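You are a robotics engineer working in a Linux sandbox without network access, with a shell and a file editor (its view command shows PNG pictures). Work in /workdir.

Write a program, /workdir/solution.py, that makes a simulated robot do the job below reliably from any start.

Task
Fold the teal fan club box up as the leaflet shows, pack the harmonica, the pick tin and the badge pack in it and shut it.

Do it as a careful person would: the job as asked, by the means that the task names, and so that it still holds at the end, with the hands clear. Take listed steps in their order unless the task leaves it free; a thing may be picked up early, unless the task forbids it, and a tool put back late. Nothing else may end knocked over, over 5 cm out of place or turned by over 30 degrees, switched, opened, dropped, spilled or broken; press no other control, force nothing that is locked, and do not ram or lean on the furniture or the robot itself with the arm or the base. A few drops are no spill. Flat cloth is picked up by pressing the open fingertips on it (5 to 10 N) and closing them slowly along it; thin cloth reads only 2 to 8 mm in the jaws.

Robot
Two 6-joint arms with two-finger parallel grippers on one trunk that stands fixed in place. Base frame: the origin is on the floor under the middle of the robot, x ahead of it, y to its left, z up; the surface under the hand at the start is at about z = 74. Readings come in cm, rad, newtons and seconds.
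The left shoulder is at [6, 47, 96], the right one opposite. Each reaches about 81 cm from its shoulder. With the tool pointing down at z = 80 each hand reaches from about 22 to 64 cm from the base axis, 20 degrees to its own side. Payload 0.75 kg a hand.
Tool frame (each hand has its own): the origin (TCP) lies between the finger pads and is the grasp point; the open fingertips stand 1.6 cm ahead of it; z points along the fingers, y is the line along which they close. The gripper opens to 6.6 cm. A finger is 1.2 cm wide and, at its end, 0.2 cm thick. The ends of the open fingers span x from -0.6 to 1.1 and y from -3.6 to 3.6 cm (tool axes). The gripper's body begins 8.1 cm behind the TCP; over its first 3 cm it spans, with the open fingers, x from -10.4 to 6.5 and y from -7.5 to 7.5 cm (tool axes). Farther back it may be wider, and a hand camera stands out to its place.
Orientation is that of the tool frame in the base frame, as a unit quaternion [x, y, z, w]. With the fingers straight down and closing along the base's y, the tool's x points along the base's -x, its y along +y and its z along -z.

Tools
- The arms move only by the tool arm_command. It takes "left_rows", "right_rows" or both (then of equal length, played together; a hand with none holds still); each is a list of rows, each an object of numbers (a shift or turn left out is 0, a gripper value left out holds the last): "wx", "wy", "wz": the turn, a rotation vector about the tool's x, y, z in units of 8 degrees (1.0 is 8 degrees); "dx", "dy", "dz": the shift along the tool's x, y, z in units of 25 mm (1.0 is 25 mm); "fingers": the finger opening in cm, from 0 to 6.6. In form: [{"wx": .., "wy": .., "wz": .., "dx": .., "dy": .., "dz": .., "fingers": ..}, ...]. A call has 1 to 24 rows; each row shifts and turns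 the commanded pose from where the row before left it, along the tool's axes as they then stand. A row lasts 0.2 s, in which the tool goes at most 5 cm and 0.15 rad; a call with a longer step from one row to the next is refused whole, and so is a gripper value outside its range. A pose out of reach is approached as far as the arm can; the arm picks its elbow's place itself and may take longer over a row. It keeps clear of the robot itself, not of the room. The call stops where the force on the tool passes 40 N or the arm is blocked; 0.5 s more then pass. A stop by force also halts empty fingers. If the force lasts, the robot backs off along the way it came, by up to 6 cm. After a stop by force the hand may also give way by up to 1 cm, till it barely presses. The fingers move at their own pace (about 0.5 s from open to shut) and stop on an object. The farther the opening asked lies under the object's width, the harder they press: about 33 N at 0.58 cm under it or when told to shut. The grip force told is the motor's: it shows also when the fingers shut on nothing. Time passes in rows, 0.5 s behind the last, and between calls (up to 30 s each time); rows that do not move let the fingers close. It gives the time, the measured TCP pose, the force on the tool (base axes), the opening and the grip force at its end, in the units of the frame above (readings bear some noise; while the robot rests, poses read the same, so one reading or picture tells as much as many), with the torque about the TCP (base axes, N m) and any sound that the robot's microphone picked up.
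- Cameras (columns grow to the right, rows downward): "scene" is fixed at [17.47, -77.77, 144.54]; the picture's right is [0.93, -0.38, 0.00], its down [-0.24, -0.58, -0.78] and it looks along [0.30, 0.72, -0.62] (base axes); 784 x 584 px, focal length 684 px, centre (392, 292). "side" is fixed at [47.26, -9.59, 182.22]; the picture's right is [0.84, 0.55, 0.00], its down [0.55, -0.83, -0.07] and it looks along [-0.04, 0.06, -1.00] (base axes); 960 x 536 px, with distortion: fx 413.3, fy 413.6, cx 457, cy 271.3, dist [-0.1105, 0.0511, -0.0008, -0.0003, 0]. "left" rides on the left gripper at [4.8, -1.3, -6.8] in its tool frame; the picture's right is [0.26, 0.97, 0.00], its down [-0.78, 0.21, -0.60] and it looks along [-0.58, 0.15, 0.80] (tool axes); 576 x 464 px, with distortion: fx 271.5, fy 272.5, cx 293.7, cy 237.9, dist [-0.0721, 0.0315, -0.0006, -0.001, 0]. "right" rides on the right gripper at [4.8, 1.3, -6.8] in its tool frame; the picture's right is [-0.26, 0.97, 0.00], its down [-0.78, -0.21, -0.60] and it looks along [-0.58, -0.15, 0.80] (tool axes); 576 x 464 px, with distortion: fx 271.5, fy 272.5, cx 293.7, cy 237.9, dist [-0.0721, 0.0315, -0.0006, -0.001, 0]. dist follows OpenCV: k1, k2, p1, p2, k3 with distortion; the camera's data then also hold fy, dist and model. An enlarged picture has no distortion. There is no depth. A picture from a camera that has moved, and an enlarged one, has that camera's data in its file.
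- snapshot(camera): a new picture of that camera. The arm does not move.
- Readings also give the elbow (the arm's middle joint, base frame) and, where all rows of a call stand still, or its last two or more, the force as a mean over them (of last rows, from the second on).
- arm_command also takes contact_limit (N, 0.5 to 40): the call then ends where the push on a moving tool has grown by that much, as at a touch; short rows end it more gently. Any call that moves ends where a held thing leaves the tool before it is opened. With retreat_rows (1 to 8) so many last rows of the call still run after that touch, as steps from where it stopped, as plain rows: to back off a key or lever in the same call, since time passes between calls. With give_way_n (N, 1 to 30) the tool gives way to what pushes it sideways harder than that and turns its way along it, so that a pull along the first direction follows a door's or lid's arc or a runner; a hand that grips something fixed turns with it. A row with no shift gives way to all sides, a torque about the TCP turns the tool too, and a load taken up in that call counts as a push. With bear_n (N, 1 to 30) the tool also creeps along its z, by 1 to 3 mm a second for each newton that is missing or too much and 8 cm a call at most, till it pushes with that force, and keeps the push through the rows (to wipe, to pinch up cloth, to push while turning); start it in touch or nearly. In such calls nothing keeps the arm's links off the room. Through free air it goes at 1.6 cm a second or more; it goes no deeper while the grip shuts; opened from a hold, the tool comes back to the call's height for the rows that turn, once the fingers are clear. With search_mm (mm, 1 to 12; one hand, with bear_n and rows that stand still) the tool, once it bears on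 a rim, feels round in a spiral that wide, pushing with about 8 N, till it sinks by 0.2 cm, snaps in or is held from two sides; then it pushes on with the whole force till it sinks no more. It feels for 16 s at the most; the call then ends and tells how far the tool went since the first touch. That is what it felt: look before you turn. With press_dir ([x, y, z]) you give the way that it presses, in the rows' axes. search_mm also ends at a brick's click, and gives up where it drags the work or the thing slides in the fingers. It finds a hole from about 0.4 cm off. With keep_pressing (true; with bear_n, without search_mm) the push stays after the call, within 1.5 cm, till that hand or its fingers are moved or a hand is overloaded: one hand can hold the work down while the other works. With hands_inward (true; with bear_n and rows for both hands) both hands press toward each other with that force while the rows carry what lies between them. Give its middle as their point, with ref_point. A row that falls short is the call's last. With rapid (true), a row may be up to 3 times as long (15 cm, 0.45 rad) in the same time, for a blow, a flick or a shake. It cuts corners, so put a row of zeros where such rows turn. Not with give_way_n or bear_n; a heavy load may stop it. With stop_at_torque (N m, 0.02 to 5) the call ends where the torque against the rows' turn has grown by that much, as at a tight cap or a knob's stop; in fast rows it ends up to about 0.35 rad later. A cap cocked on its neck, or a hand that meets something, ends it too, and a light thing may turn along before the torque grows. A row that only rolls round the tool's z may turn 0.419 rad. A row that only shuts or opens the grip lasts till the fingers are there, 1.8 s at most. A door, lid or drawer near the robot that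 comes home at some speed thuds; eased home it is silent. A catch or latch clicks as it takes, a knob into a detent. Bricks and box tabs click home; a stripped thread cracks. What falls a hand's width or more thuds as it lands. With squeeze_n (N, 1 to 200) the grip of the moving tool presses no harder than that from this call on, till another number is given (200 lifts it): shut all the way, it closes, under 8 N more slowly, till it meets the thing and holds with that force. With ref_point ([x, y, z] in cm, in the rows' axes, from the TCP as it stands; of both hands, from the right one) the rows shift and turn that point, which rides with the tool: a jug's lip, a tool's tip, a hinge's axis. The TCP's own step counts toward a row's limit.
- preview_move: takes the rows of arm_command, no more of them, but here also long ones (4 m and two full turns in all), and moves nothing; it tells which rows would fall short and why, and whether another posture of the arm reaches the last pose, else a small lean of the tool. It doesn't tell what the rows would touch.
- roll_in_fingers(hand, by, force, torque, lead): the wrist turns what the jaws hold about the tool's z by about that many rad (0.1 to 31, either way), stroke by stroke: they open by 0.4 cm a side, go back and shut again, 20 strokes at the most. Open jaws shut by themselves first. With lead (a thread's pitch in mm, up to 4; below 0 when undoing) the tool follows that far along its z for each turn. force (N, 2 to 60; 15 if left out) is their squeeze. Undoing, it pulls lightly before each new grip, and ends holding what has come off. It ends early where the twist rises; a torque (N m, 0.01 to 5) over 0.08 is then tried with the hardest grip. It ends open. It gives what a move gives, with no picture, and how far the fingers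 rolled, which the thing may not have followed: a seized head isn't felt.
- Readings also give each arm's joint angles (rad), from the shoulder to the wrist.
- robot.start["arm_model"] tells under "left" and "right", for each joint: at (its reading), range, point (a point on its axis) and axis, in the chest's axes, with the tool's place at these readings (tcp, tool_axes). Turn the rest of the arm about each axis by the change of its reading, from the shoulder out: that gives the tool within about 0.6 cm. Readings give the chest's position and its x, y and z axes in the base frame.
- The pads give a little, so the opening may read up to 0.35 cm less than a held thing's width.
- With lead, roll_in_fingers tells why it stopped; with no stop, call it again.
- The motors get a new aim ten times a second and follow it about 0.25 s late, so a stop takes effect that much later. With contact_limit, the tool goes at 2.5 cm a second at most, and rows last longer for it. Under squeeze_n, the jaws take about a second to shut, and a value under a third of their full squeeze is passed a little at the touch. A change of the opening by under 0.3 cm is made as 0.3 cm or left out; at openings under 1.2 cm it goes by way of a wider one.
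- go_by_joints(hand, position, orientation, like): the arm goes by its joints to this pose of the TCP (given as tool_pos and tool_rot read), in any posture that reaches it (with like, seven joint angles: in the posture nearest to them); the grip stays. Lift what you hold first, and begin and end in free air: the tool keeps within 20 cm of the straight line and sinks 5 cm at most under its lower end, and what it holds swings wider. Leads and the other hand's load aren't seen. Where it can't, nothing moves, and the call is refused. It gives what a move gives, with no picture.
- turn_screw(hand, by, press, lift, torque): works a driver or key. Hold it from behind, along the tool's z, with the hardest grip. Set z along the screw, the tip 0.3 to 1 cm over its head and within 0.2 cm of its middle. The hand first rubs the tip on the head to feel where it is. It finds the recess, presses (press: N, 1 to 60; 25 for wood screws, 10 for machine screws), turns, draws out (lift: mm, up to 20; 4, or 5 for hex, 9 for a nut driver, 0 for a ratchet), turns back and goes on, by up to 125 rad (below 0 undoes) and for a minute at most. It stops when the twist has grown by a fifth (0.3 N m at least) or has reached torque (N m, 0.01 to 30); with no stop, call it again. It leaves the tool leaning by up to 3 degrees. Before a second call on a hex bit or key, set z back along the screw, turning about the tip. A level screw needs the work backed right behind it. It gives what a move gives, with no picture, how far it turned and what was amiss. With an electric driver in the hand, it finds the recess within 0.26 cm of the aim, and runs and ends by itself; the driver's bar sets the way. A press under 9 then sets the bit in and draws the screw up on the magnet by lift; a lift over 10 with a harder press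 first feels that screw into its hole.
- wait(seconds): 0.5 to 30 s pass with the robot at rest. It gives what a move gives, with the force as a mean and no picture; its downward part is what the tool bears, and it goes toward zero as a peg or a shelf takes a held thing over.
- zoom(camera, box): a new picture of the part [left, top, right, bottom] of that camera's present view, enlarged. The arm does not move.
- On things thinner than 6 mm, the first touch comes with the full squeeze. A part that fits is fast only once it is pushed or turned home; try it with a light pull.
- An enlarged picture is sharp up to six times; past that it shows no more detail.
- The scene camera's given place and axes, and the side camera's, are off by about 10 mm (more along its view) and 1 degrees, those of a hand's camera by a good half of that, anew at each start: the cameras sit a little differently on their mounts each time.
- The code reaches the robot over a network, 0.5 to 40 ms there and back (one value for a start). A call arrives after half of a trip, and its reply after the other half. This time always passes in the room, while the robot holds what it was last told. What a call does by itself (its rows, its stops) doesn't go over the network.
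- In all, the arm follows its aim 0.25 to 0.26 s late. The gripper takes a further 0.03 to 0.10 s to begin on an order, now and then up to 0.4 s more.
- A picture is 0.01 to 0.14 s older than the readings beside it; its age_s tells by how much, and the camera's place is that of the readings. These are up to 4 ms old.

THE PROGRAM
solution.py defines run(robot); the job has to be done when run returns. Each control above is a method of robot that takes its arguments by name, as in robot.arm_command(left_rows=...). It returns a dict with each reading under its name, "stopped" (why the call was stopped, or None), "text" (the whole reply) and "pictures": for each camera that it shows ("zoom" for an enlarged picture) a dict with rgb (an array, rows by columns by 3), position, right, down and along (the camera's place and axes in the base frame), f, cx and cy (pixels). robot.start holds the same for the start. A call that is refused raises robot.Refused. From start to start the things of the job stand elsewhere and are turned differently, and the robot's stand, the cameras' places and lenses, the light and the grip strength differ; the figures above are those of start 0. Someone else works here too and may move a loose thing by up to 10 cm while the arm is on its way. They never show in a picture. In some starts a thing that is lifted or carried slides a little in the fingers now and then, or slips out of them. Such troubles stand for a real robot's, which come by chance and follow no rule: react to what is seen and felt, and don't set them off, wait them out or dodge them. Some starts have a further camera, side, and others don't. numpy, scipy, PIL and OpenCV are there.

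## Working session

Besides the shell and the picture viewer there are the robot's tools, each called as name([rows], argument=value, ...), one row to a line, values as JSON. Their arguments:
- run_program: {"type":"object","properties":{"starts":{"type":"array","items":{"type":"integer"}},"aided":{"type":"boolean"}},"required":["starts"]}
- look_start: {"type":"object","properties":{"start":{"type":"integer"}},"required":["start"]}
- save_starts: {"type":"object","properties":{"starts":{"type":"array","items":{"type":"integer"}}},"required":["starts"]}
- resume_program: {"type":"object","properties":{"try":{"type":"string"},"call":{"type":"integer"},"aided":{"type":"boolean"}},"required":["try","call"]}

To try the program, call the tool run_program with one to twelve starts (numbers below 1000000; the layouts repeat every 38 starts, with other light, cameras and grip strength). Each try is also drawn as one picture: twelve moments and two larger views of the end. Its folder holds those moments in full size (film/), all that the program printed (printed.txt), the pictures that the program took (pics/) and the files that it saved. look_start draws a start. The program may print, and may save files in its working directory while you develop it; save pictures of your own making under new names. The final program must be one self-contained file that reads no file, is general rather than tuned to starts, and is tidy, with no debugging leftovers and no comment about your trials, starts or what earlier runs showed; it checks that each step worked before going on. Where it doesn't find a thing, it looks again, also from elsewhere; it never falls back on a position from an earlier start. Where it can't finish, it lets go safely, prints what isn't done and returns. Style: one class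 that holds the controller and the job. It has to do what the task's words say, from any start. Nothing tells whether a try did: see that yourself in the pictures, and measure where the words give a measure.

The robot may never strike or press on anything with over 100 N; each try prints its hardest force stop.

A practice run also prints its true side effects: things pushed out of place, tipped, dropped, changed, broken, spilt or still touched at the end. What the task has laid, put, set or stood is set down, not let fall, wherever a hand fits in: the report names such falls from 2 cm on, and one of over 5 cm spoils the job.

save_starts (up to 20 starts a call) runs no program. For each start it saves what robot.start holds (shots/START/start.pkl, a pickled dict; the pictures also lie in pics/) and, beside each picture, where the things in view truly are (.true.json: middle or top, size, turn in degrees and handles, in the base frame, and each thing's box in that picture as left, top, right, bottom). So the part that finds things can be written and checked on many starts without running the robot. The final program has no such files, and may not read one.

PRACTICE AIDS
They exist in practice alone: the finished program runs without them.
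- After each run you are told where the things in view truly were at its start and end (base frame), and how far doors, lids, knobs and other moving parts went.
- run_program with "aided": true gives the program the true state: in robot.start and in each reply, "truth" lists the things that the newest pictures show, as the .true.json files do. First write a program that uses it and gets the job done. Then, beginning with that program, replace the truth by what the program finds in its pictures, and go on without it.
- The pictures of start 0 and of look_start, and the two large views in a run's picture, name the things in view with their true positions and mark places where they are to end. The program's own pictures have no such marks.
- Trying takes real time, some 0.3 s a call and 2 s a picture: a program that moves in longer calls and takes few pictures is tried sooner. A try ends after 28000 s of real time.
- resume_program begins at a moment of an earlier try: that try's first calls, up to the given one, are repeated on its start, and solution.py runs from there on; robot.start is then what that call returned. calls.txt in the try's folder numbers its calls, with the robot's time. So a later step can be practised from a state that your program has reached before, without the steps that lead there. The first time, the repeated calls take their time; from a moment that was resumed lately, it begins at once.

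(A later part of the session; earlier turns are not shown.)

```bash
cd /workdir && cat src/c_job.py
```

```text
    # ------------------------------------------------------------ looking

    def look(self, camera):
        """Correct the estimate by a picture; where that is unclear, the scene camera has to bear the estimate out."""
        picture, before = self.snap(camera), self.state[:2].copy()
        if not self.correct(picture):
            if not self.correct(self.snap("scene"), search=False) or np.linalg.norm(self.state[:2] - before) > 1.5:
                raise Hitch("the box is not as expected")
        return picture

    def tip(self, hand, side=0):
        """Box-frame place of the fingertip on that side of the tool, or of the point between both."""
        return carry(inverse(self.box()) @ self.tool(hand), (0.25, side * self.width(hand) / 2, TIP))

    def clear_height(self, start, end):
        """The height at which a TCP passes over the card from one place to another."""
        own = self.frames()[EDGE_PANEL]
        card = np.einsum("nij,nj->ni", own[:, :3, :3], EDGE_PLACE) + own[:, :3, 3]
        gaps = np.linalg.norm(card[:, None, :2] - np.linspace(start, end, 12)[:, :2], axis=2).min(1)
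        return np.max(card[gaps < 7, 2] + 2.2, initial=TABLE + 9) + TIP

    def hop(self, hand, pose, fingers=None):
        """Go to a pose by way of a height that is clear of the box."""
        way = [self.tool(hand), pose.copy()]
        height = self.clear_height(way[0][:3, 3], pose[:3, 3])
        if np.linalg.norm(way[0][:2, 3] - pose[:2, 3]) < 1 and abs(rotvec(way[0][:3, :3] @ pose[:3, :3].T)).max() < 0.1:
            way = []
        else:
            self.learnt[hand] = np.zeros((2, 6))
        for point in way:
            point[2, 3] = max(point[2, 3], height)
        self.move(hand, way + [pose], fingers=fingers, rest=1)

    def park(self, hand):
        sign = 1 if hand == "left" else -1
        home, high = frame(attitude((0, 0), -20 * sign), (30, 32 * sign, 100)), self.tool(hand)
        if np.linalg.norm(high[:3, 3] - home[:3, 3]) > 3:
            high[2, 3] = max(high[2, 3], TABLE + 16, self.clear_height(high[:3, 3], home[:3, 3]))
            self.move(hand, [high, home])
            self.synchronise(hand)

    def inspect(self, hand, spot, spin, lean=(0, 0), height=11):
        self.hop(hand, self.place((*spot, height), lean, spin), OPEN)
        return self.look(hand)

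    def measure(self, hand, names, views):
        """Look from one view (spot, spin, lean, height) after another till these folds have been seen."""
        for spot, spin, lean, height in views:
            if self.reaches(hand, self.place((*spot, height), lean, spin)):
                self.inspect(hand, spot, spin, lean, height)
                if max(map(self.doubt, names), default=0) < 4:
                    return True
        return False

    def reaching_lean(self, hand, spot):
        """The lean with which a hand reaches a spot of the box."""
        away = (carry(self.box(), (*spot, 0)) - self.arms[hand]["points"][0])[:2] @ self.box()[:2, :2]
        return unit(away) * np.clip(2 * (np.linalg.norm(away) - 47), 0, 28)

    def survey(self, panel, names):
        """See a panel from several sides, with either hand, till these folds have been seen."""
        middle = carry(self.frames()[NAMES.index(panel)], (*PANELS[panel][3].mean(0), 0))
        height, middle = self.clear_height(middle, middle) - TABLE + 1, carry(inverse(self.box()), middle)[:2]
        for hand, other in (HANDS[::-1], HANDS):
            self.park(other)
            spots = [(middle + 2 * polar(spin), spin) for spin in (-90, 90, 0, 180, 45, -45)]
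            if self.measure(hand, names, [(spot, spin, self.reaching_lean(hand, spot), height) for spot, spin in spots]):
                return True
        return False

    def study(self, hand, views):
        """Learn an arm's errors by seeing the box from several postures."""
        x, y = self.state[:2]
        for ahead, aside, z, lean, spin in views:
            pose = frame(attitude(lean, spin), (np.clip(x + ahead, 30, 42), y + aside, z))
            if self.reaches(hand, pose):
                self.move(hand, [pose], fingers=OPEN, rest=2)
                self.look(hand)
        self.sight_fingers(self.snap(hand))

    def find_blank(self):
        pictures = [self.label(name, self.robot.start["pictures"][name]) for name in self.fixed_cameras + list(HANDS)]
        self.locate_box(pictures, np.arange(-84, 85, 3))
        for picture in pictures:
            self.correct(picture)
        for hand in HANDS:
            self.synchronise(hand)

    def study_right(self):
        self.park("left")
        self.study("right", [(-6, -6, 88, (0, 0), 0), (-6, 4, 86, (15, 15), -60), (-4, -12, 84, (25, -10), 40),
                             (-8, -2, 84, (-10, 20), 110), (-4, -14, 88, (0, 0), 170), (-8, 6, 83, (0, 30), 60)])

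    def study_left(self):
        self.bring(40, -21)
        self.park("right")
        self.study("left", [(-8, 22, 90, (5, -10), -50), (-4, 20, 87, (25, -20), 20), (-8, 18, 86, (0, -35), -100),
                            (-8, 20, 88, (15, -15), -170), (-8, 16, 85, (30, -25), -50)])
        self.park("left")

    # ------------------------------------------------------------ holding and moving the box

    def bear_on(self, hand, pose, press):
        """Come down onto the card with the tool at pose, and bear on it."""
        self.move(hand, [frame(origin=0.6 * Z) @ pose], pace=1.5, rest=1)
        self.settle(hand, 0.15)
        self.pin(hand, pose, press)

    def hold_down(self, hand, spot, lean, spin):
        """Pin the box to the table with the shut fingers, as hard as the force limit safely allows."""
        if not self.holding[hand]:
            self.hop(hand, self.place((*spot, 6), lean, spin), 0)
            self.look(hand)
            self.bear_on(hand, self.place((*spot, 0.25), lean, spin), 10)
            pose, press = self.holding[hand]
            self.pin(hand, pose, press + np.clip(27 - self.load(hand), -5, 12))

    def lift_off(self, hand, height=8):
        pose = self.tool(hand)
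        self.move(hand, [frame(origin=0.6 * Z) @ pose], pace=0.5)
        self.move(hand, [frame(origin=height * Z) @ pose])

    def draw_back(self, hand, length=8):
        self.move(hand, [self.tool(hand) @ frame(origin=-length * Z)], 1.5)

    def slide(self, goal):
        """Press the open right fingertips on the floor and slide the blank near a place."""
        for attempt in range(6):
            lean = self.reaching_lean("right", (0, -4))
            self.inspect("right", (0, -4), 90, lean, 7)
            start, way = self.state[BOX].copy(), goal - self.state[:2]
            self.note("slide")
            if np.linalg.norm(way) < 2 + attempt / 2:
                return
            hold = self.place((0, -4, 0.15), lean, 90)
            self.bear_on("right", hold, 8)
            landed = self.tool("right")[:2, 3]
            shares = np.linspace(0, 1, 9)[1:, None] ** (1, 0.6 if way[1] < 0 else 1.6)
            self.move("right", [frame(origin=(*share * way, 0)) @ hold for share in shares], 1.0,
                      press=8, push=6 * unit(way) @ self.box()[:2, :2], rest=1, may_stop=True)
            self.state[:2] = start[:2] + self.tool("right")[:2, 3] - landed
            self.note("slid")
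            self.loosen_box(1.2, 5)
            self.lift_off("right", 4)
        raise Hitch("the blank could not be slid into reach")

    def panel(self, name, angles):
        """A panel's frame within the box frame, with some fold angles changed."""
        state = self.state.copy()
        for crease, angle in angles.items():
            state[3 + CREASES.index(crease)] = angle
        return inverse(self.box()) @ self.frames(state)[NAMES.index(name)]

    def on_panel(self, name, angles, point, spin):
        """The pose in which the jaws lie along a panel, the fingertips at a point of the flat blank."""
        upright = rot(PANELS[name][2], -90) @ attitude((0, 0), spin)
        return self.box() @ self.panel(name, angles) @ frame(upright, (*point, 0)) @ frame(origin=(-0.25, 0, -TIP))

    def on_side(self, name, beyond=0):
        """The right hand's pose on a standing side; once the front wall is locked, that is quite upright."""
        return self.on_panel(name, {name: (90.5 if self.clicks else 87) + beyond}, (SIGN[name] * 10.5, -0.5), 90)

    def pinch_side(self, name, squeeze):
        """From just above a standing side, take it between the right jaws.  Gives the pose in the box frame."""
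        hold = self.on_side(name)
        self.move("right", [hold], 1.5, rest=1)
        self.settle("right")
        self.grip("right", 0, 6, squeeze_n=squeeze)
        return inverse(self.box()) @ hold

    def view_side(self, name):
        self.hop("right", frame(origin=6 * Z) @ self.on_side(name), OPEN)
        self.look("right")

    def steer(self, goal, name):
        """Pinch a standing side with the right hand and bring the box to a place."""
        for attempt in range(6):
            self.view_side(name)
            start = self.state[BOX].copy()
            if (abs(goal - start) < np.multiply((0.8, 0.8, 2.5), 1 + attempt / 3)).all():
                return
            hold = self.pinch_side(name, 25)
            shares = np.linspace(0, 1, 9)[1:, None] ** (1, 0.6 if goal[1] < start[1] else 1.6, 1)
            self.move("right", [self.box(start + share * (goal - start)) @ hold for share in shares], 1.0, rest=2)
            self.settle("right", 0.2)
            self.note("steered")
            self.state[BOX] = goal
            self.loosen_box(0.8, 3)
            self.grip("right", 4)
            self.lift_off("right", 5)
        raise Hitch("the box could not be brought into reach")

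    def bring(self, x, y):
        """Bring the box to a place where the hands can work on it; once a side stands, square to the robot."""
        if (abs((x, y, 0) - self.state[BOX]) < (1.3, 1.3, 4)).all():
            return
        for hand in HANDS:
            if self.holding[hand]:
                self.lift_off(hand, 9)
        self.park("left")
        standing = [name for name in SIDES if self.fold(name) > 55]
        if standing:
            self.steer(np.array([x, y, 0]), standing[0])
        else:
            self.slide(np.array([x, y]))

    # ------------------------------------------------------------ folding with one hand

    def astride(self, spot, out, spin, roll, width):
        """The pose with the inner fingertip on a spot; a positive roll lifts the finger that lies towards out."""
        inner = -np.sign(polar(spin + 90) @ out)
        part = (0.25, inner * (width / 2 + 0.25 * (roll > 0)), TIP)
        return self.place((*(spot - 0.25 * (roll > 0) * out), self.ground - 0.004 * max(roll, 0)), roll * out, spin, part)

    def land_astride(self, spot, out, spin, tilt, opening, aside=0):
        """Set one right fingertip on the card and the other beyond the panel that is to be folded."""
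        def above(height):
            return frame(origin=height * Z) @ self.astride(spot + aside * out, out, spin, tilt, opening)

        self.ground = 0.15
        self.hop("right", above(4 + 2 * aside), opening)
        self.look("right")
        if aside:
            self.move("right", [above(2.5)], 1.5)
        self.bear_on("right", self.astride(spot, out, spin, tilt, opening), 10)
        self.ground = np.clip(self.tip("right", -np.sign(polar(spin + 90) @ out))[2], -0.4, 0.5)

    def bear_astride(self, spot, out, spin, roll, width, pace, fingers=None, **options):
        """Move astride while the inner fingertip pins the card, and keep the push well under the force limit."""
        arrived = self.move("right", [self.astride(spot, out, spin, roll, width)], pace, fingers, 1,
                            press=10, push=-4 * out, firm=True, may_stop=True, **options)
        self.ground += np.clip((self.load("right") - 21) / 45, -0.15, 0.25) if arrived else 0.2

    def pinch_and_roll(self, out, spin, span, angle, most, limit):
        """Shut the jaws on a panel's edge, roll about the inner fingertip and let go.  Gives the angle reached."""
        inner = -np.sign(polar(spin + 90) @ out)
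        opening, squeeze = (span - 0.5) * (angle < 4), 6 if angle < 25 else 12
        self.grip("right", opening, 7, squeeze_n=squeeze)
        self.note("closed")
        spot, width = self.tip("right", inner)[:2], self.width("right")
        if self.squeeze("right") < 2 or width < 0.12:
            return None
        angle = 82 if width < 1 else max(angle + 6, np.degrees(np.arccos(min(1, width / span))))
        roll = np.clip(limit - angle, 5, most)
        self.bear_astride(spot, out, spin, 0, width, 0.8)
        self.grip("right", opening, 2, squeeze_n=squeeze + 3)
        self.bear_astride(spot, out, spin, roll, width, 0.8)
        self.note("rolled")
        if self.squeeze("right") < 2 or self.width("right") < 0.12:
            angle = None
        spot, width = self.tip("right", inner)[:2] + 0.25 * out, self.width("right")
        wide = min(OPEN, max(width + 1, span * polar(springback((angle or 0) + roll))[0] + 1.5))
        self.move("right", [self.astride(spot, out, spin, roll / 2, width)], 1.2, press=8, may_stop=True)
        self.move("right", [self.astride(spot, out, spin, max(0, roll / 2 - 4), wide), self.astride(spot, out, spin, 0, wide)],
                  1.2, wide, press=8, may_stop=True)
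        return angle and angle + roll

    def let_go_and_see(self, name, angle, spread, crease, out, spin):
        self.loosen_box(1.2, 3)
        self.expect(name, angle, spread)
        self.lift_off("right")
        self.synchronise("right")
        across, beyond = np.degrees(np.arctan2(out[1], out[0])), crease + 4 * out
        views = [(crease - 4 * out, spin, (0, 0), 11), (beyond, across, self.reaching_lean("right", beyond), 10)]
        self.measure("right", [name], views[::1 if angle > 45 else -1] + [(crease - 7 * out, spin, 15 * out, 11)])
        self.note("seen " + name)
        self.est()

    def ratchet(self, name, crease, out, spin, span, goal, inset, station):
        """With the right hand alone, work a panel up off the table till it rests at about goal degrees or more."""
        for tilt in (-2.2, -2.8, -1.7, -2.2, -3.4, -2.2, -1.2, -2.8, -2.2, -4):
            if self.doubt(name) < 4 and self.fold(name) > goal - 4:
                return
            if np.linalg.norm(self.state[:2] - station) > 4:
                self.bring(*station)
            angle = self.fold(name)
            self.land_astride(crease - inset * out, out, spin, tilt * (angle < 4), min(OPEN, span + inset + 0.5))
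            for most in (24, 48, 48, 48, 48)[int(angle >= 4):]:
                reached = self.pinch_and_roll(out, spin, span, angle, most, goal / 0.6 + 30)
                angle = springback(reached) if reached else angle
                if not reached or angle >= goal:
                    break
            self.grip("right", OPEN)
            self.let_go_and_see(name, angle, 14, crease, out, spin)
        raise Hitch(f"the {name} panel could not be raised")
< truncated lines 287-597 >
...   self.move("left", [tip(8.3, 8)], 1.5, 0)
        self.bear_on("left", tip(8.3, 5.3), 10)
        self.note("ridge", "left")
        back, lid = self.fold("back"), self.fold("lid")
        self.hop("right", frame(origin=-2.5 * self.box()[:3, 1]) @ on_lid(back, lid, 14.3), OPEN)
        for pose in ((back, lid, 14.3), (max(back, 50), max(lid, 20), 14.3), (65, max(lid, 25), 14.3),
                     (80, max(lid, 28), 14), (88, max(lid, 31), 11), (90, max(lid, 40))):
            self.move("right", [on_lid(*pose)], 1.2, rest=1)
        self.note("lid 40")
        self.move("left", [tip(8.6, 6), tip(10.5, 5.6), tip(9.2, 3)], 1.0)
        self.move("right", [on_lid(90, lid) for lid in (47, 54, 62, 70)], 0.6, rest=1)
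        self.note("lid 70")
        self.move("left", [tip(12, 4), tip(12, 7.5), tip(9, 7.5), tip(6.8, 7.2)], 0.8, rest=1)
        self.note("tucked", "left")
        self.move("right", [on_lid(90, 75), on_lid(90, 80)], 0.4, rest=1)
        self.note("lid 80")
        self.move("left", [tip(12, 7)], 1.0)
        for press in (0, 4, 8):
            self.move("right", [on_lid(90, 90)], 0.5, rest=1, press=press, push=(0, 2))
            self.note(f"press {press}")
            if self.lag("right")[2] > -0.45:
                break
        self.dwell()
        self.lift_off("right", 8)
        self.lift_off("left", 6)
        self.note("shut")
        self.park("left")
        for name, angle, spread in (("back", 90, 2), ("lid", 89, 2), ("flap", 90, 0.5), ("near wing", 90, 0.5), ("far wing", 90, 0.5)):
            self.expect(name, angle, spread)
        self.loosen_box(1, 2)
        self.inspect("right", (0, -2), -90, (0, 10), 14)
        self.est()
        if self.fold("lid") < 84:
            raise Hitch("the lid does not stay shut")

    # ------------------------------------------------------------ the gifts

    def spot_gift(self, name, picture, near=None):
        """Fit a gift to a picture of the left camera, anywhere below it or within 3 cm of a place."""
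        pose, wood = self.camera(picture), self.wood["left"]
        if near is None:
            evidence = np.maximum(0, gift_evidence(name, from_above(picture, pose, TABLE + 2.2), wood))
            yaws, top = np.arange(0, 180, 10), gift_corners(name, np.zeros(4))[None, :4]
            below = (np.linalg.norm(MAP_XY - pose[:2, 3], axis=2) < 1.3 * (pose[2, 3] - TABLE)) & (MAP_XY[..., 0] > STAND[0])
            scores = np.array([silhouette_score(evidence, top, Z, yaw) for yaw in yaws]) * below
            best, row, column = np.unravel_index(scores.argmax(), scores.shape)
            near = *MAP_XY[row, column], TABLE + BOARD / 2, yaws[best]
        evidence = gift_evidence(name, picture["smooth"], wood)

        def pixels(place, scale=1):
            corners = gift_corners(name, place)
            return project(picture, pose, corners + (scale - 1) * (corners - corners.mean(0)))

        def score(place):
            return covered(evidence, pixels(place)).sum() if -0.3 < place[2] - TABLE < BOARD + 0.3 else -np.inf

        sight = near[:3] - pose[:3, 3]
        place = climb(score, near, [(1, 0, 0, 0), (0, 1, 0, 0), (*sight / sight[2], 0), (0, 0, 0, 12)])
        own, around = (covered(evidence, pixels(place, scale)) > 0 for scale in (1, 1.5))
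        if in_view(picture, pixels(place)).sum() < 6 or own.mean() < 0.5 or around.sum() > 1.3 * own.sum():
            return None
        return place if covered(is_ground(picture["smooth"], wood), pixels(place, 1.5)).mean() > 0.17 else None

    def slid_by(self, name, picture):
        """How far along its length the gift in the left hand lies off the middle of the fingers."""
        evidence, camera = gift_evidence(name, picture["smooth"], self.wood["left"]), self.camera(picture)
        held = self.tool("left") @ inverse(self.gift_grasp(name, np.zeros(4), 0))

        def score(offset):
            pose = held @ about(Z, rot(Y, offset[3])) @ frame(origin=offset[:3])
            return covered(evidence, project(picture, camera, carry(pose, gift_corners(name, np.zeros(4))))).sum()

        return climb(score, np.zeros(4), np.diag((1, 0.1, 0.4, 8)))[0]

    def find_gift(self, name):
        """Look for a gift from above, from one place after another, till two views agree on it."""
        def seen_from(x, y, spin, near=None):
            pose = frame(attitude((-12, -18 * (y < 5)), spin), (np.clip(x, 30, 44), np.clip(y, -2, 42), 98))
            if not self.reaches("left", pose):
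                return None
            self.hop("left", pose, OPEN)
            return self.spot_gift(name, self.snap("left"), near)

        last = [self.gifts[name][:2] - (8, 0)] if name in self.gifts else []
        spots = last + [(36, 22), (30, -2), (42, 12), (42, 34), (30, 12), (30, 36), (38, -2), (44, 22)]
        for spot, spin in itertools.product(spots, (0, -60)):
            first = seen_from(*spot, spin)
            for turned in () if first is None else (-25, 25):
                place = seen_from(first[0] - 8, first[1], turned, first)
                if place is not None:
                    self.gifts[name] = place
                    return place
        raise Hitch(f"the {name} was not found")

    def gift_grasp(self, name, place, tilt):
        """The left hand's pose on a gift that rests at place on one of its long edges, tilted by tilt."""
        rise = GIFTS[name][0][1] / 2 * abs(polar(tilt)[1])
        return (frame(rot(Z, place[3]) @ rot(X, tilt), place[:3] + rise * Z) @ frame(rot(Y, 16) @ DOWN, 0.55 * Z)
                @ frame(origin=(-0.25, 0, -TIP)))

    def choose_grasp(self, name, place):
        """The way round (added to its yaw) and the least tilt with which the left hand reaches a gift."""
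        def stretch(turned):
            wrist = carry(self.gift_grasp(name, place + (0, 0, 0, turned), 0), (0, 0, -20))
            return abs(np.linalg.norm(wrist - self.arms["left"]["points"][1]) - 40)

        for tilt in (0, 8, -8, 16, -16, 24, -24, 32, -32):
            for turned in sorted((0, 180), key=stretch):
                grasp = self.gift_grasp(name, place + (0, 0, 0, turned), tilt)
                if all(self.reaches("left", frame(origin=height * Z) @ grasp) for height in (0, 9.2)):
                    return turned, tilt
        raise Hitch(f"the {name} is out of reach")

    def holds_gift(self):
        return self.squeeze("left") > 3 and self.width("left") > 1.3

    def hover(self, name):
        """Come to rest with the open left fingers just over a gift, following it if it is moved meanwhile."""
        place, heights = self.gifts[name], []
        for _ in range(10):
            if not heights:
                place = self.find_gift(name) if place is None else place
                turned, tilt = self.choose_grasp(name, place)
                by_the_walls = abs(carry(inverse(self.box()), place[:3])[:2]).max() < 13
                place, heights = place + (0, 0, 0, turned), [8, 5.5] if by_the_walls else [8, 4.5, 2.7]
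            place[2] = TABLE + BOARD
            self.hop("left", frame(origin=heights[0] * Z) @ self.gift_grasp(name, place, tilt), OPEN)
            if len(heights) == 1:
                self.settle("left", 0.15)
            aimed, place = place, self.spot_gift(name, self.snap("left"), place)
            self.note(f"{name} at {place}", "left")
            if place is None:
                heights = []
            elif len(heights) > 1:
                heights.pop(0)
            elif np.linalg.norm((place - aimed)[:2]) < 0.5:
                return place, tilt
        raise Hitch(f"the {name} does not lie still")

    def fetch(self, name):
        """Feel for what a gift lies on, take it across its width with the left hand and lift it over the walls."""
        def at(underside):
            return self.gift_grasp(name, np.array([*place[:2], underside, place[3]]), tilt)

        place, tilt = self.hover(name)
        self.grip("left", min(OPEN, GIFTS[name][0][1] + 1.3), 2)
        self.move("left", [at(TABLE + BOARD + 2)], 0.8, rest=1)
        for underside in TABLE + np.array([1.7, 0.7, 0, -0.6, -1.1]):
            self.move("left", [at(underside)], 0.6, rest=1)
            if self.lag("left")[2] < -0.45:
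                break
        underside -= self.lag("left")[2] - 0.45
        self.note(f"felt {underside:.2f}", "left")
        if underside > TABLE + BOARD + 0.7:
            raise Hitch(f"the fingers did not get down beside the {name}")
        self.move("left", [at(underside)], 0.6, rest=1)
        self.grip("left", 0, 6, squeeze_n=22)
        self.note("gripped", "left")
        if not self.holds_gift():
            raise Hitch(f"the {name} was not gripped")
        self.fetched_at = at(underside)
        self.learnt["left"] = np.zeros((2, 6))
        self.move("left", [at(underside + 2)], 0.6)
        self.move("left", [at(TABLE + 10)], 1.5)

    def slot(self, name):
        u, v, yaw = GIFTS[name][1]
        return np.array([*carry(self.box(), (u, v, HALF)), self.state[2] + yaw])

    def packed(self, name, place):
        """Whether a gift lies in the box, clear of the wings, the flap and the places of the gifts still to come."""
        def outline(gift, where):
            return carry(inverse(self.box()), gift_corners(gift, where))[:4, :2].astype("f4")

        own, later = outline(name, place), list(GIFTS)[list(GIFTS).index(name) + 1:]
        in_the_way = any(cv2.intersectConvexConvex(own, outline(other, self.slot(other)))[0] > 1 for other in later)
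        return (own > (-7.6, -8.4)).all() and (own < (7.6, 7.2)).all() and not in_the_way

    def check_packed(self, name):
        for spot, spin, lean in (((-2, 1.5), 90, (8, -20)), ((-1, 2), 0, (0, -25)), ((0, 4), -90, (10, -12))):
            if self.reaches("left", self.place((*spot, 14), lean, spin)):
                place = self.spot_gift(name, self.inspect("left", spot, spin, lean, 14), self.slot(name))
                self.note(f"{name} lies at {place}", "left")
                if place is not None and self.packed(name, place):
                    return
        raise Hitch(f"the {name} does not lie in its place")

    def pack(self, name):
        """Carry a gift into its place in the box, set it down and see that it lies there."""
        def above(height, slid=0):
            place = self.slot(name) - (*slid * polar(self.slot(name)[3]), 0, 0)
            return frame(origin=height * Z) @ self.gift_grasp(name, place, GIFTS[name][2])

        self.bring(35, -10)
        self.park("right")
        if self.packed(name, self.find_gift(name)):
            return
        self.fetch(name)
        self.move("left", [above(10)], 2.0, rest=1)
        self.gifts[name] = self.slot(name)
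        self.look("left")
        self.move("left", [above(6.5)], rest=1)
        slid = np.clip(self.slid_by(name, self.snap("left")), -2.5, 2.5)
        self.move("left", [above(6, slid)], rest=1)
        self.settle("left", 0.15)
        self.note(f"over {slid:.2f}", "left")
        self.move("left", [above(-0.15, slid)], 0.8, rest=1, may_stop=True)
        self.note("down", "left")
        if not self.holds_gift():
            raise Hitch(f"the {name} slipped out of the fingers")
        if self.tool("left")[2, 3] > above(2.6)[2, 3]:
            raise Hitch(f"the {name} did not get down into the box")
        self.fetched_at = None
        self.grip("left", min(OPEN, self.width("left") + 0.9), 4)
        self.draw_back("left", 8)
        self.loosen_box(0.3, 1)
        self.check_packed(name)

    # ------------------------------------------------------------ the job

    def withdraw(self):
        """Let go safely and take both hands clear."""
        if self.fetched_at is not None and self.holds_gift():
            pose, self.fetched_at = self.fetched_at, None
            self.hop("left", pose)
        self.fetched_at = None
        for hand in HANDS:
            if self.tool(hand)[2, 3] < TABLE + 24:
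                self.grip(hand, min(OPEN, max(4.5, self.width(hand) + 1)))
                self.draw_back(hand, 7)
            self.synchronise(hand)
        for hand in HANDS:
            self.park(hand)

    def recover(self, creases):
        """Withdraw, find the box again and measure anew the folds that were being worked on."""
        self.withdraw()
        for name in creases:
            self.expect(name, self.fold(name), 18)
        view = frame(attitude((-10, 0), 0), (np.clip(self.state[0] - 6, 30, 40), np.clip(self.state[1], -30, -8), 103))
        self.move("right", [view], fingers=OPEN, rest=2)
        pictures = [self.snap(name) for name in self.fixed_cameras + ["right"]]
        self.locate_box(pictures, self.state[2] + np.arange(-45, 46, 3))
        for picture in pictures:
            self.correct(picture, search=False)
        self.survey("floor", [])
        for name in creases:
            if self.doubt(name) > 4:
                self.survey(SEARCHED_WITH.get(name, name), [name])
        self.note("recovered")
        self.est()

    def plan(self):
        """The steps: what each is called, what does it, its arguments, and the creases that it works on."""
        yield "see the blank", self.study_right, (), []
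        yield "fold up the sides", self.raise_sides, (), SIDES
        yield "see the box with the left hand", self.study_left, (), []
        yield "crease the inner wall", self.crease_inner_wall, (), ["inner"]
        for end in ("back", "front"):
            yield f"fold in the {end} ears", self.fold_ears, (end,), [f"{side} {end} ear" for side in SIDES]
        yield "raise the front wall", self.raise_front, (), ["front", "inner"]
        yield "lock the front wall", self.lock_front, (), ["front", "inner"]
        yield "fold the flap", self.crease_flap, (), ["flap"]
        for side in ("far", "near"):
            yield f"fold the {side} wing", self.raise_wing, (side,), [side + " wing"]
        yield "raise the back wall", self.raise_back, (), ["back", "lid"]
        for name in GIFTS:
            yield f"pack the {name}", self.pack, (name,), []
        yield "shut the lid", self.shut, (), ["back", "lid"]

    def attempt(self, title, step, arguments, creases):
        for tries in range(5):
            try:
                if tries:
                    self.recover(creases)
                return step(*arguments)
            except (Hitch, self.robot.Refused) as hitch:
                print(f"{title}: {hitch}")
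                self.note("hitch")
        raise Trouble

    def run(self):
        steps = list(self.plan())
        try:
            self.find_blank()
            while steps:
                self.attempt(*steps[0])
                steps.pop(0)
        except (Trouble, self.robot.Refused):
            print("Not done:", "; ".join(step[0] for step in steps))
        try:
            self.withdraw()
        except (Trouble, self.robot.Refused) as trouble:
            print("The hands could not be parked:", trouble)
```

```bash
cd /workdir && sed -n 286,600p src/c_job.py
```

```text
        raise Hitch(f"the {name} panel could not be raised")

    def crimp(self, name, crease, out, span, least):
        """With one fingertip pinning the card, bend a standing panel right over with the other, and hold it there."""
        spot, aside = crease - 0.88 * span * out, 0.25 * span
        self.land_astride(spot, out, 90, 0, OPEN, aside)
        for roll, opening in ((6, 1.42 * span), (12, 1.28 * span), (30, 1.28 * span)):
            self.bear_astride(spot, out, 90, roll, min(OPEN, opening), 0.6, min(OPEN, opening), squeeze_n=12)
        self.note("leant")
        for opening in np.linspace(1.16 * span, least, 8):
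            self.bear_astride(spot, out, 90, 30, opening, 0.3, opening, squeeze_n=12)
            self.note("crimp", "right", opening < least + 0.1)
            if self.squeeze("right") > 5 and opening < 0.75 * span:
                break
        self.dwell()
        self.ground += 0.3
        for opening in (4.5, OPEN):
            self.move("right", [self.astride(spot, out, 90, 12 * (OPEN - opening), opening)], 0.8, opening, may_stop=True)
        self.let_go_and_see(name, 78, 7, crease, out, 90)

    def stand_up(self, name, crease, span, station):
        """Fold a side or a wing till it stays nearly upright."""
        out = np.sign(crease) * (1, 0)
        for tries, good in enumerate((82, 82, 79, 77, 75) if name in SIDES else (87, 87, 86, 85, 84)):
            if self.doubt(name) < 4 and self.fold(name) > good:
                return
            self.bring(*station)
            self.ratchet(name, crease, out, 90, span, 56, 1.1, station)
            self.crimp(name, crease, out, span, (0.47 if name in SIDES else 0.43) * span - 0.25 * min(tries, 2))
        raise Hitch(f"the {name} panel does not stay upright")

    def raise_sides(self):
        """The side that is the easier to reach comes first; by it the box is then turned square."""
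        for name in SIDES[::1 if self.state[2] > 12 else -1]:
            x = 40 if name == "near" else 36 + 0.12 * max(0, -self.state[2])
            self.stand_up(name, np.array([8.15 * SIGN[name], 0]), 5.0, (x, -21.5))

    def raise_wing(self, side):
        self.stand_up(side + " wing", np.array([7.82 * SIGN[side], -21.5]), 4.05, (40.5, -11))

    def crease_inner_wall(self):
        self.bring(40, -21)
        self.ratchet("inner", np.array([0.5, 14.32]), Y[:2], 0, 4.78, 48, 0.3, (40, -21))

    def crease_flap(self):
        self.bring(40.5, -11)
        self.ratchet("flap", np.array([0, -29.8]), -Y[:2], 0, 4.15, 55, 1.1, (40.5, -11))

    def straighten(self, name):
        """Pinch a side and bring it back upright."""
        self.view_side(name)
        self.pinch_side(name, 15)
        self.move("right", [self.on_side(name, 12)], 0.8, rest=2)
        self.grip("right", 3)
        self.lift_off("right", 7)
        self.note("straight")
        self.loosen_box(0.4, 1.5)
        self.expect(name, 81, 4)

    # ------------------------------------------------------------ folding with both hands

    def touching(self, panel, point, depth, lean, spin, finger=0, opening=0):
        """The pose in which the last depth cm of a finger (0: both, shut) touch a panel's outer face, the tip over point."""
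        normal = attitude(lean, spin).T @ panel[:3, 2]
        corners = np.array([(a * (0.5 + 0.37 * t), b, -t) for t in (0, depth) for a in (-1, 1)
                            for b in (np.multiply((0.1 * t, 0.2 + 0.44 * t), finger) if finger else
                                      np.multiply((-1, 1), 0.2 + 0.44 * t))])
        return self.place(carry(panel, (*point, -HALF - (corners @ normal).max())), lean, spin,
                          (0.25, finger * opening / 2, TIP))

    def fold_ear(self, side, end):
        """Push an ear round with one fingertip, low down so that its side stays upright."""
        name, sign, way, opening = f"{side} {end} ear", SIGN[side], SIGN[end], 3.4
        if end == "back":
            hand, tries, rest = "right", (141, 146, 150), 60
            views = [((sign * 5, -5), -90, (0, 12), 11), ((sign * 2, -3), -90, (10 * sign, 12), 11)]
        else:
            hand, tries, rest = "left", (143, 147, 151), 52
            views = [((sign * 5, 13), 20, (15, -28), 11), ((sign * 3, 15), 90, (15, -28), 11)]

        def at(angle):
            stretch = np.interp(angle, (35, 85), (0, 1)) * (name == "far front ear")
            return self.touching(self.panel(name, {name: angle}), (sign * (9.0 + stretch), way * 12.7), 2.5,
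                                 (15 * stretch, -34 * way), -90 * way + sign * way * np.clip(angle - 100, 0, 33), sign * way, opening)

        for last in tries:
            first = self.fold(name)
            aside = 1.8 * self.box()[:3, :3] @ (polar(first) * (sign, way) @ [X, Y])
            self.hop(hand, frame(origin=8 * Z + aside) @ at(first), opening)
            self.look(hand)
            self.move(hand, [frame(origin=5 * Z + aside) @ at(first)], 1.5, rest=1)
            self.settle(hand, 0.2)
            self.move(hand, [frame(origin=aside) @ at(first)], 1.5, rest=1)
            self.move(hand, [at(angle) for angle in np.linspace(first, last, 13)], 1.0, rest=1)
            self.dwell()
            self.note("pushed", hand)
            self.move(hand, [at(angle) for angle in np.linspace(last, 45, 5)[1:]], 1.5)
            self.lift_off(hand, 7)
            self.loosen_box(0.3, 1.5)
            self.expect(name, 55, 20)
            self.expect(side, self.fold(side), 3)
            seen = self.measure(hand, [name], views)
            self.note("ear", hand)
            self.est()
            if seen and self.fold(name) > rest:
                return
        raise Hitch(f"the {name} does not stay folded in")

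    def fold_ears(self, end):
        """One hand pins the box while the other folds both ears at one end."""
        if end == "back":
            self.bring(39, -20)
            self.hop("right", self.place((0, -10, 14), (0, 10), -90))
            self.hold_down("left", (0, 11.2), (12, -30), 0)
        else:
            self.bring(35.5, -20)
            self.hold_down("right", (0, -4), (0, 20), -90)
        for side in SIDES:
            if self.doubt(f"{side} {end} ear") > 4 or self.fold(f"{side} {end} ear") < 70:
                self.fold_ear(side, end)
        self.lift_off("left" if end == "back" else "right", 9)
        self.park("left")

    def jaw(self, v, w, lean, opening, side):
        """The left hand's pose, jaws across the front wall, with the inner (side -1) or outer fingertip at v, w."""
        return self.place((0, v, w), (0, -lean), 0, (0.25, side * opening / 2, TIP))

    def raise_front(self):
        """Take the inner wall by its faces and lift the front wall with it, then push that upright from behind."""
        def on_arc(front):
            return (8.66, 0) + 5.66 * polar(front) + 2.8 * polar(54)

        self.bring(35.5, -20)
        self.hold_down("right", (0, -3), (0, 25), -90)
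        self.hop("left", self.jaw(*on_arc(0) + 8 * polar(54), 36, 0, 0), OPEN)
        self.look("left")
        self.move("left", [self.jaw(*on_arc(0), 36, 0, 0)], 1.2, 5.4, 1)
        self.grip("left", 0, 6, squeeze_n=14)
        self.note("pinched", "left")
        self.move("left", [self.jaw(*on_arc(front), 36, 0, 0) for front in range(10, 61, 10)], 0.8, rest=1)
        self.note("lifted", "left")
        arc = [self.jaw(*(8.66, 0) + 4.0 * polar(angle), 36, OPEN, 1) for angle in range(15, 106, 10)]
        self.grip("left", 3, 1)
        self.move("left", [self.jaw(v, w, 36, OPEN, 1) for v, w in ((17.5, 4), (17, 1.4), (14.5, 0.8))], 1.2, OPEN)
        self.move("left", arc, 1.0, rest=1)
        self.note("up", "left")
        self.move("left", arc[:1:-1] + [self.jaw(*(8.66, 0) + 16 * polar(42), 36, OPEN, 1)], 1.5)
        self.lift_off("right", 4)
        self.expect("front", 45, 12)
        self.expect("inner", self.fold("inner"), 10)
        self.expect("top", 2, 2)
        for side in SIDES:
            self.expect(side, self.fold(side) - 4, 6)
            self.expect(side + " front ear", 82, 4)
        seen = self.measure("left", ["front", "inner"], [((-3, 19), 0, (15, -25), 11), ((3, 19), 90, (10, -25), 11)])
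        self.note("raised", "left")
        self.est()
        if not seen or self.fold("front") < 30:
            raise Hitch("the front wall does not stay up")

    def roll_inner_wall(self):
        """Roll the inner wall over the ears with one left fingertip, while the other stays behind the front wall."""
        def spot(top, inner):
            return carry(self.panel("inner", {"front": 90, "top": top, "inner": inner}), (0, 18.1, -HALF))[1:]

        def jaw(tip, lean, opening):
            return self.place((-3.6, *tip), (0, -lean), 0, (0.25, -opening / 2, TIP))

        self.hold_down("right", (4.2, -2.5), (0, 20), -90)
        self.hop("left", jaw((17, 11), 42, 4.2), 4.2)
        self.look("left")
        self.est()
        self.move("left", [jaw((15.5, 7), 42, 4.2)], 1.0, rest=1)
        self.settle("left", 0.15)
        rise = np.interp(self.fold("top") + self.fold("inner"), (30, 90), (1.2, 0))
        sweep = (9.5, 6.7 + rise / 2), (7.6, 6.5 + rise), (6.2, 6.1 + rise), (5.7, 5.7 + rise / 2)
        self.move("left", [jaw(tip, 42, 4.2) for tip in sweep], 0.6, rest=1)
        self.note("over", "left")
        for angles in ((8, 88), (11, 100), (11, 116), (22, 120), (35, 120), (47, 121), (56, 121)):
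            tip = spot(*angles)
            span = (9.2, 1.4) - tip
            lean, opening = np.clip(np.degrees(np.arctan2(-span[1], span[0])), 0, 42), min(5.3, np.linalg.norm(span))
            self.move("left", [jaw(tip, lean, opening)], 0.6, opening, 2, 3, squeeze_n=200, may_stop=True)
            self.note(f"roll {angles} over {self.tip('left', -1)[2] - tip[1]:.2f}", "left", angles in ((8, 88), (11, 100), (35, 120)))
            if self.tip("left", -1)[2] > tip[1] + 1.7:
                raise Hitch("the inner wall came to lie on the ears")
        self.move("left", [jaw((7.75, 1.5), 0, 1.2)], 0.6, 1.2, 2, may_stop=True)
        self.expect_front(89.5, 52, 122, 2)
        self.loosen_box(0.2, 0.6)

    def expect_front(self, front, top, inner, spread):
        for name, angle in (("front", front), ("top", top), ("inner", inner)):
            self.expect(name, angle, spread)
        for side in SIDES:
            self.expect(side, 88.5 if front > 85 else 83, min(spread, 4))
            self.expect(side + " front ear", 89.6 if front > 85 else 83, min(spread, 4))

    def press_tabs(self, pinch, v, push):
        """Bear on the top of the front wall with the right hand, and thrust the pinched walls down with the left."""
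        def ridge(w):
            return self.place((6.8, v, w), (-19, 13), -90)

        def stroke(depth, press):
            self.move("left", [pinch @ frame(origin=depth * Z)], 0.3, rest=2, press=press, may_stop=True)
            self.note(f"stroke {depth}", "left")

        self.move("right", [self.place((7, 3, 8), (-19, 13), -90)], fingers=OPEN, rest=2)
        self.look("right")
        self.grip("right", 0)
        for w in (7, 6.2):
            self.move("right", [ridge(w)], 1.5, rest=1)
        self.settle("right")
        for press in (3, 12, 20):
            self.move("right", [ridge(5.1)], 0.5, rest=2, press=press, push=(0, -press / 5), may_stop=True)
            self.note(f"press {press}")
        if self.tip("right")[2] < 4.4:
            return
        self.dwell()
        for depth, press in ((1.0, push), (-0.3, 0), (1.2, push + 2)):
            if not self.clicks:
                stroke(depth, press)
        if not self.clicks:
            self.move("right", [ridge(5.1)], 0.5, rest=2, press=35, push=(0, -5), may_stop=True)
            self.note("shove")
        if self.clicks:
            self.grip("left", 3)
            self.move("right", [ridge(5.0)], 0.5, rest=2, press=20, push=(0, -4), may_stop=True)
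            self.dwell()
            self.draw_back("left", 6)
            self.note("seated")

    def lock_front(self):
        """Roll the inner wall in, pinch it against the ears, and press its tabs into their slots."""
        if self.clicks:
            return
        self.bring(35, -11.5)
        for side in SIDES:
            self.straighten(side)
        self.checkpoint("straight")
        try:
            self.roll_inner_wall()
            pinch = self.place((-3.4, 8.35, 2.7), (33, 0), 0)
            self.move("left", [pinch], 0.6, rest=2, may_stop=True)
            self.lift_off("right", 7)
            for v, squeeze, push in ((8.12, 8, 12), (7.85, 6, 13), (8.4, 10, 14), (8.1, 14, 15)):
                self.grip("left", 0, 4, squeeze_n=squeeze)
                self.pin("left", pinch, 4)
                self.note("pinched", "left")
                self.press_tabs(pinch, v, push)
                if self.clicks:
                    break
                self.draw_back("right", 3)
        finally:
            self.expect_front(*((89.5, 92, 87.5, 1.5) if self.clicks else (51, 38, 67, 4.5)))
            self.loosen_box(0.6, 1.5)
        self.withdraw()
        self.note("locked")
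        if not self.clicks:
            raise Hitch("the tabs did not click into their slots")

    def raise_back(self):
        """Take the flap by its faces and swing the lid and the back wall up with it."""
        def at(back):
            flap = np.interp(back, (0, 50, 88), (first, 66, 30))
            return self.on_panel("flap", {"back": back, "lid": back / 11, "flap": flap}, (-2, -31.8), 0)

        self.bring(35, -10)
        self.park("right")
        self.hold_down("left", (0, 0), (5, -20), 0)
        first = self.fold("flap")
        self.hop("right", at(0) @ frame(origin=-5 * Z), 4.5)
        self.look("right")
        first = self.fold("flap")
        self.move("right", [at(0)], 1.5, rest=1)
        self.settle("right")
        self.grip("right", 0, 6, squeeze_n=14)
        self.move("right", [at(back) for back in np.linspace(0, 88, 13)[1:]], 1.2, rest=1)
        self.dwell()
        self.note("lifted")
        self.move("right", [at(back) for back in np.linspace(88, 50, 5)[1:]], 1.5, rest=1)
        self.grip("right", 5)
        self.draw_back("right", 6)
        self.expect("back", 33, 7)
        self.expect("lid", 15, 7)
        self.expect("flap", first - 3, 3)
        for side in SIDES:
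            self.expect(side + " back ear", self.fold(side + " back ear"), 3)
        self.lift_off("left", 10)
        seen = self.survey("lid", ["back", "lid"])
        self.note("back")
        self.est()
        if not seen or self.fold("back") + self.fold("lid") < 25:
            raise Hitch("the lid does not stay up")

    def shut(self):
        """Swing the lid over with the right hand, tuck the flap in with the left, and press the lid home."""
        def on_lid(back, lid, reach=9.0):
            lean = np.interp(back + lid, (50, 110, 160), (30, 20, 15))
            return self.touching(self.panel("lid", {"back": back, "lid": lid}), (0, -13.66 - reach), 1.8, (0, lean), -90)

        def tip(v, w):
            return self.place((0, v, w), (0, -42), 0)

        self.bring(35, -10)
        for name in ("back", "lid"):
            self.expect(name, self.fold(name), 6)
        self.survey("lid", ["back", "lid"])
        self.note("lid seen")
        self.est()
        self.hop("left", tip(11, 10), OPEN)
        self.look("left")
        self.move("left", [tip(8.3, 8)], 1.5, 0)
        self.bear_on("left", tip(8.3, 5.3), 10)
        self.note("ridge", "left")
        back, lid = self.fold("back"), self.fold("lid")
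```

```bash
cd /workdir && ls -d */ | head -30; ls runs 2>/dev/null | tail -15; cat dev/show.py; cat dev/p.sh; cat dev/full.py; cat dev/lib.py
```

```text
dev/
pics/
runs/
shots/
src/
src_v1/
src_v2/
src_v3/
src_v4/
src_v5/
src_v6/
start0/
069_start4
069_start6
069_start9
070_start40
070_start41
070_start42
070_start43
070_start45
070_start46
070_start49
070_start50
070_start52
070_start53
070_start56
070_start57
import sys;sys.path.insert(0,'/workdir/dev')
from lib import *
# show.py RUN calls... [RUN calls...] : logged pictures (scene ones cropped round the box), suffix d draws the estimate
ims=[]
for a in sys.argv[1:]:
    if '_' in a: J,d=load(a if 'start' in a else a.replace('_','_start'));r=a;continue
    p=min(d['log'],key=lambda p:abs(p['call']-int(a.rstrip('dt'))))
    s=p.get('after',p['state']).copy()
    if a.endswith('t'):
        for k in CREASES:
            if k in p['truth']: s[3+CREASES.index(k)]=p['truth'][k]['now']
    im=draw(J,p,s) if a[-1] in 'dt' else (255*(p['rgb'][...,::-1]/255.)**.7).astype('u1')
    if p['camera'] in('scene','side'):
        c=project(p,J.camera(p,p['state']),carry(J.box(p['state']),[[0,0,4]]))[0];h=100 if p['camera']=='scene' else 70
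        im=cv2.warpAffine(im,np.array([[232/h,0,288-232/h*c[0]],[0,232/h,232-232/h*c[1]]]),(576,464),flags=cv2.INTER_CUBIC)
    im=cv2.resize(im,(576,464));cv2.putText(im,f"{r} {p['call']} {p['camera']} {p.get('n','')}",(4,16),0,.6,(0,255,255),1);ims.append(im)
n=2 if len(ims)<5 else 3
while len(ims)%n:ims.append(ims[0]*0)
W=np.vstack([np.hstack(ims[i:i+n]) for i in range(0,len(ims),n)])
cv2.imwrite('/tmp/a.png',W if n==2 else cv2.resize(W,None,fx=.8,fy=.8,interpolation=cv2.INTER_AREA))
#!/bin/bash
d=$(ls -d /workdir/runs/* | tail -1); [ -n "$1" ] && d=$(ls -d /workdir/runs/${1/_/_start}* | head -1); echo $d
grep -v '^$' $d/printed.txt | grep -v 'left the tool' | sed -E "s/np.float64//g; s/ front ear/FE/g; s/ back ear/BE/g; s/'//g; s/ +/ /g; s/\[ /[/g; s/; the commanded pose.*//; s/\(the readings.*//; s/([0-9])\.0([,)])/\1\2/g; s/([0-9])\. /\1 /g; s/ \{\}//; s/74\.[12], //; s/, /,/g" | cut -c1-${W:-200}
VERBOSE=(12,13,14,15)
def experiment(j): steps(j)
import pickle,json,types,time,sys,glob
exec(''.join(open(f).read() for f in sorted(glob.glob('/workdir/src/*.py'))))
np.set_printoptions(precision=2,suppress=True,linewidth=220)
class Lazy(dict):
    last=[None,None]
    def __missing__(s,k):
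        if k!='smooth': raise KeyError(k)
        if Lazy.last[0] is not s['rgb']: Lazy.last[:]=s['rgb'],cv2.GaussianBlur(s['rgb'].astype('f4'),(0,0),.8)
        return Lazy.last[1]
def load(run):
    if '_' not in run: run=sorted(glob.glob(f'/workdir/runs/{run}_*'))[0].split('/')[-1]
    d=pickle.load(open(f'/workdir/runs/{run}/log.pkl','rb'));J=BoxPacker.__new__(BoxPacker);J.arms=d['arms'];J.mount=d['mount']
    d['log']=[Lazy(p) for p in d['log']]
    return J,d
def draw(J,pic,state,col=(0,0,255),im=None):
    if im is None: im=(255*(pic['rgb'][...,::-1]/255.)**.7).astype('u1').copy()
    F=J.frames(state);i,l,px,n=visible_edges(pic,J.camera(pic,state),F)
    for p in px:cv2.circle(im,tuple((p*16).round().astype(int)),14,col,-1,cv2.LINE_AA,4)
    return im
```

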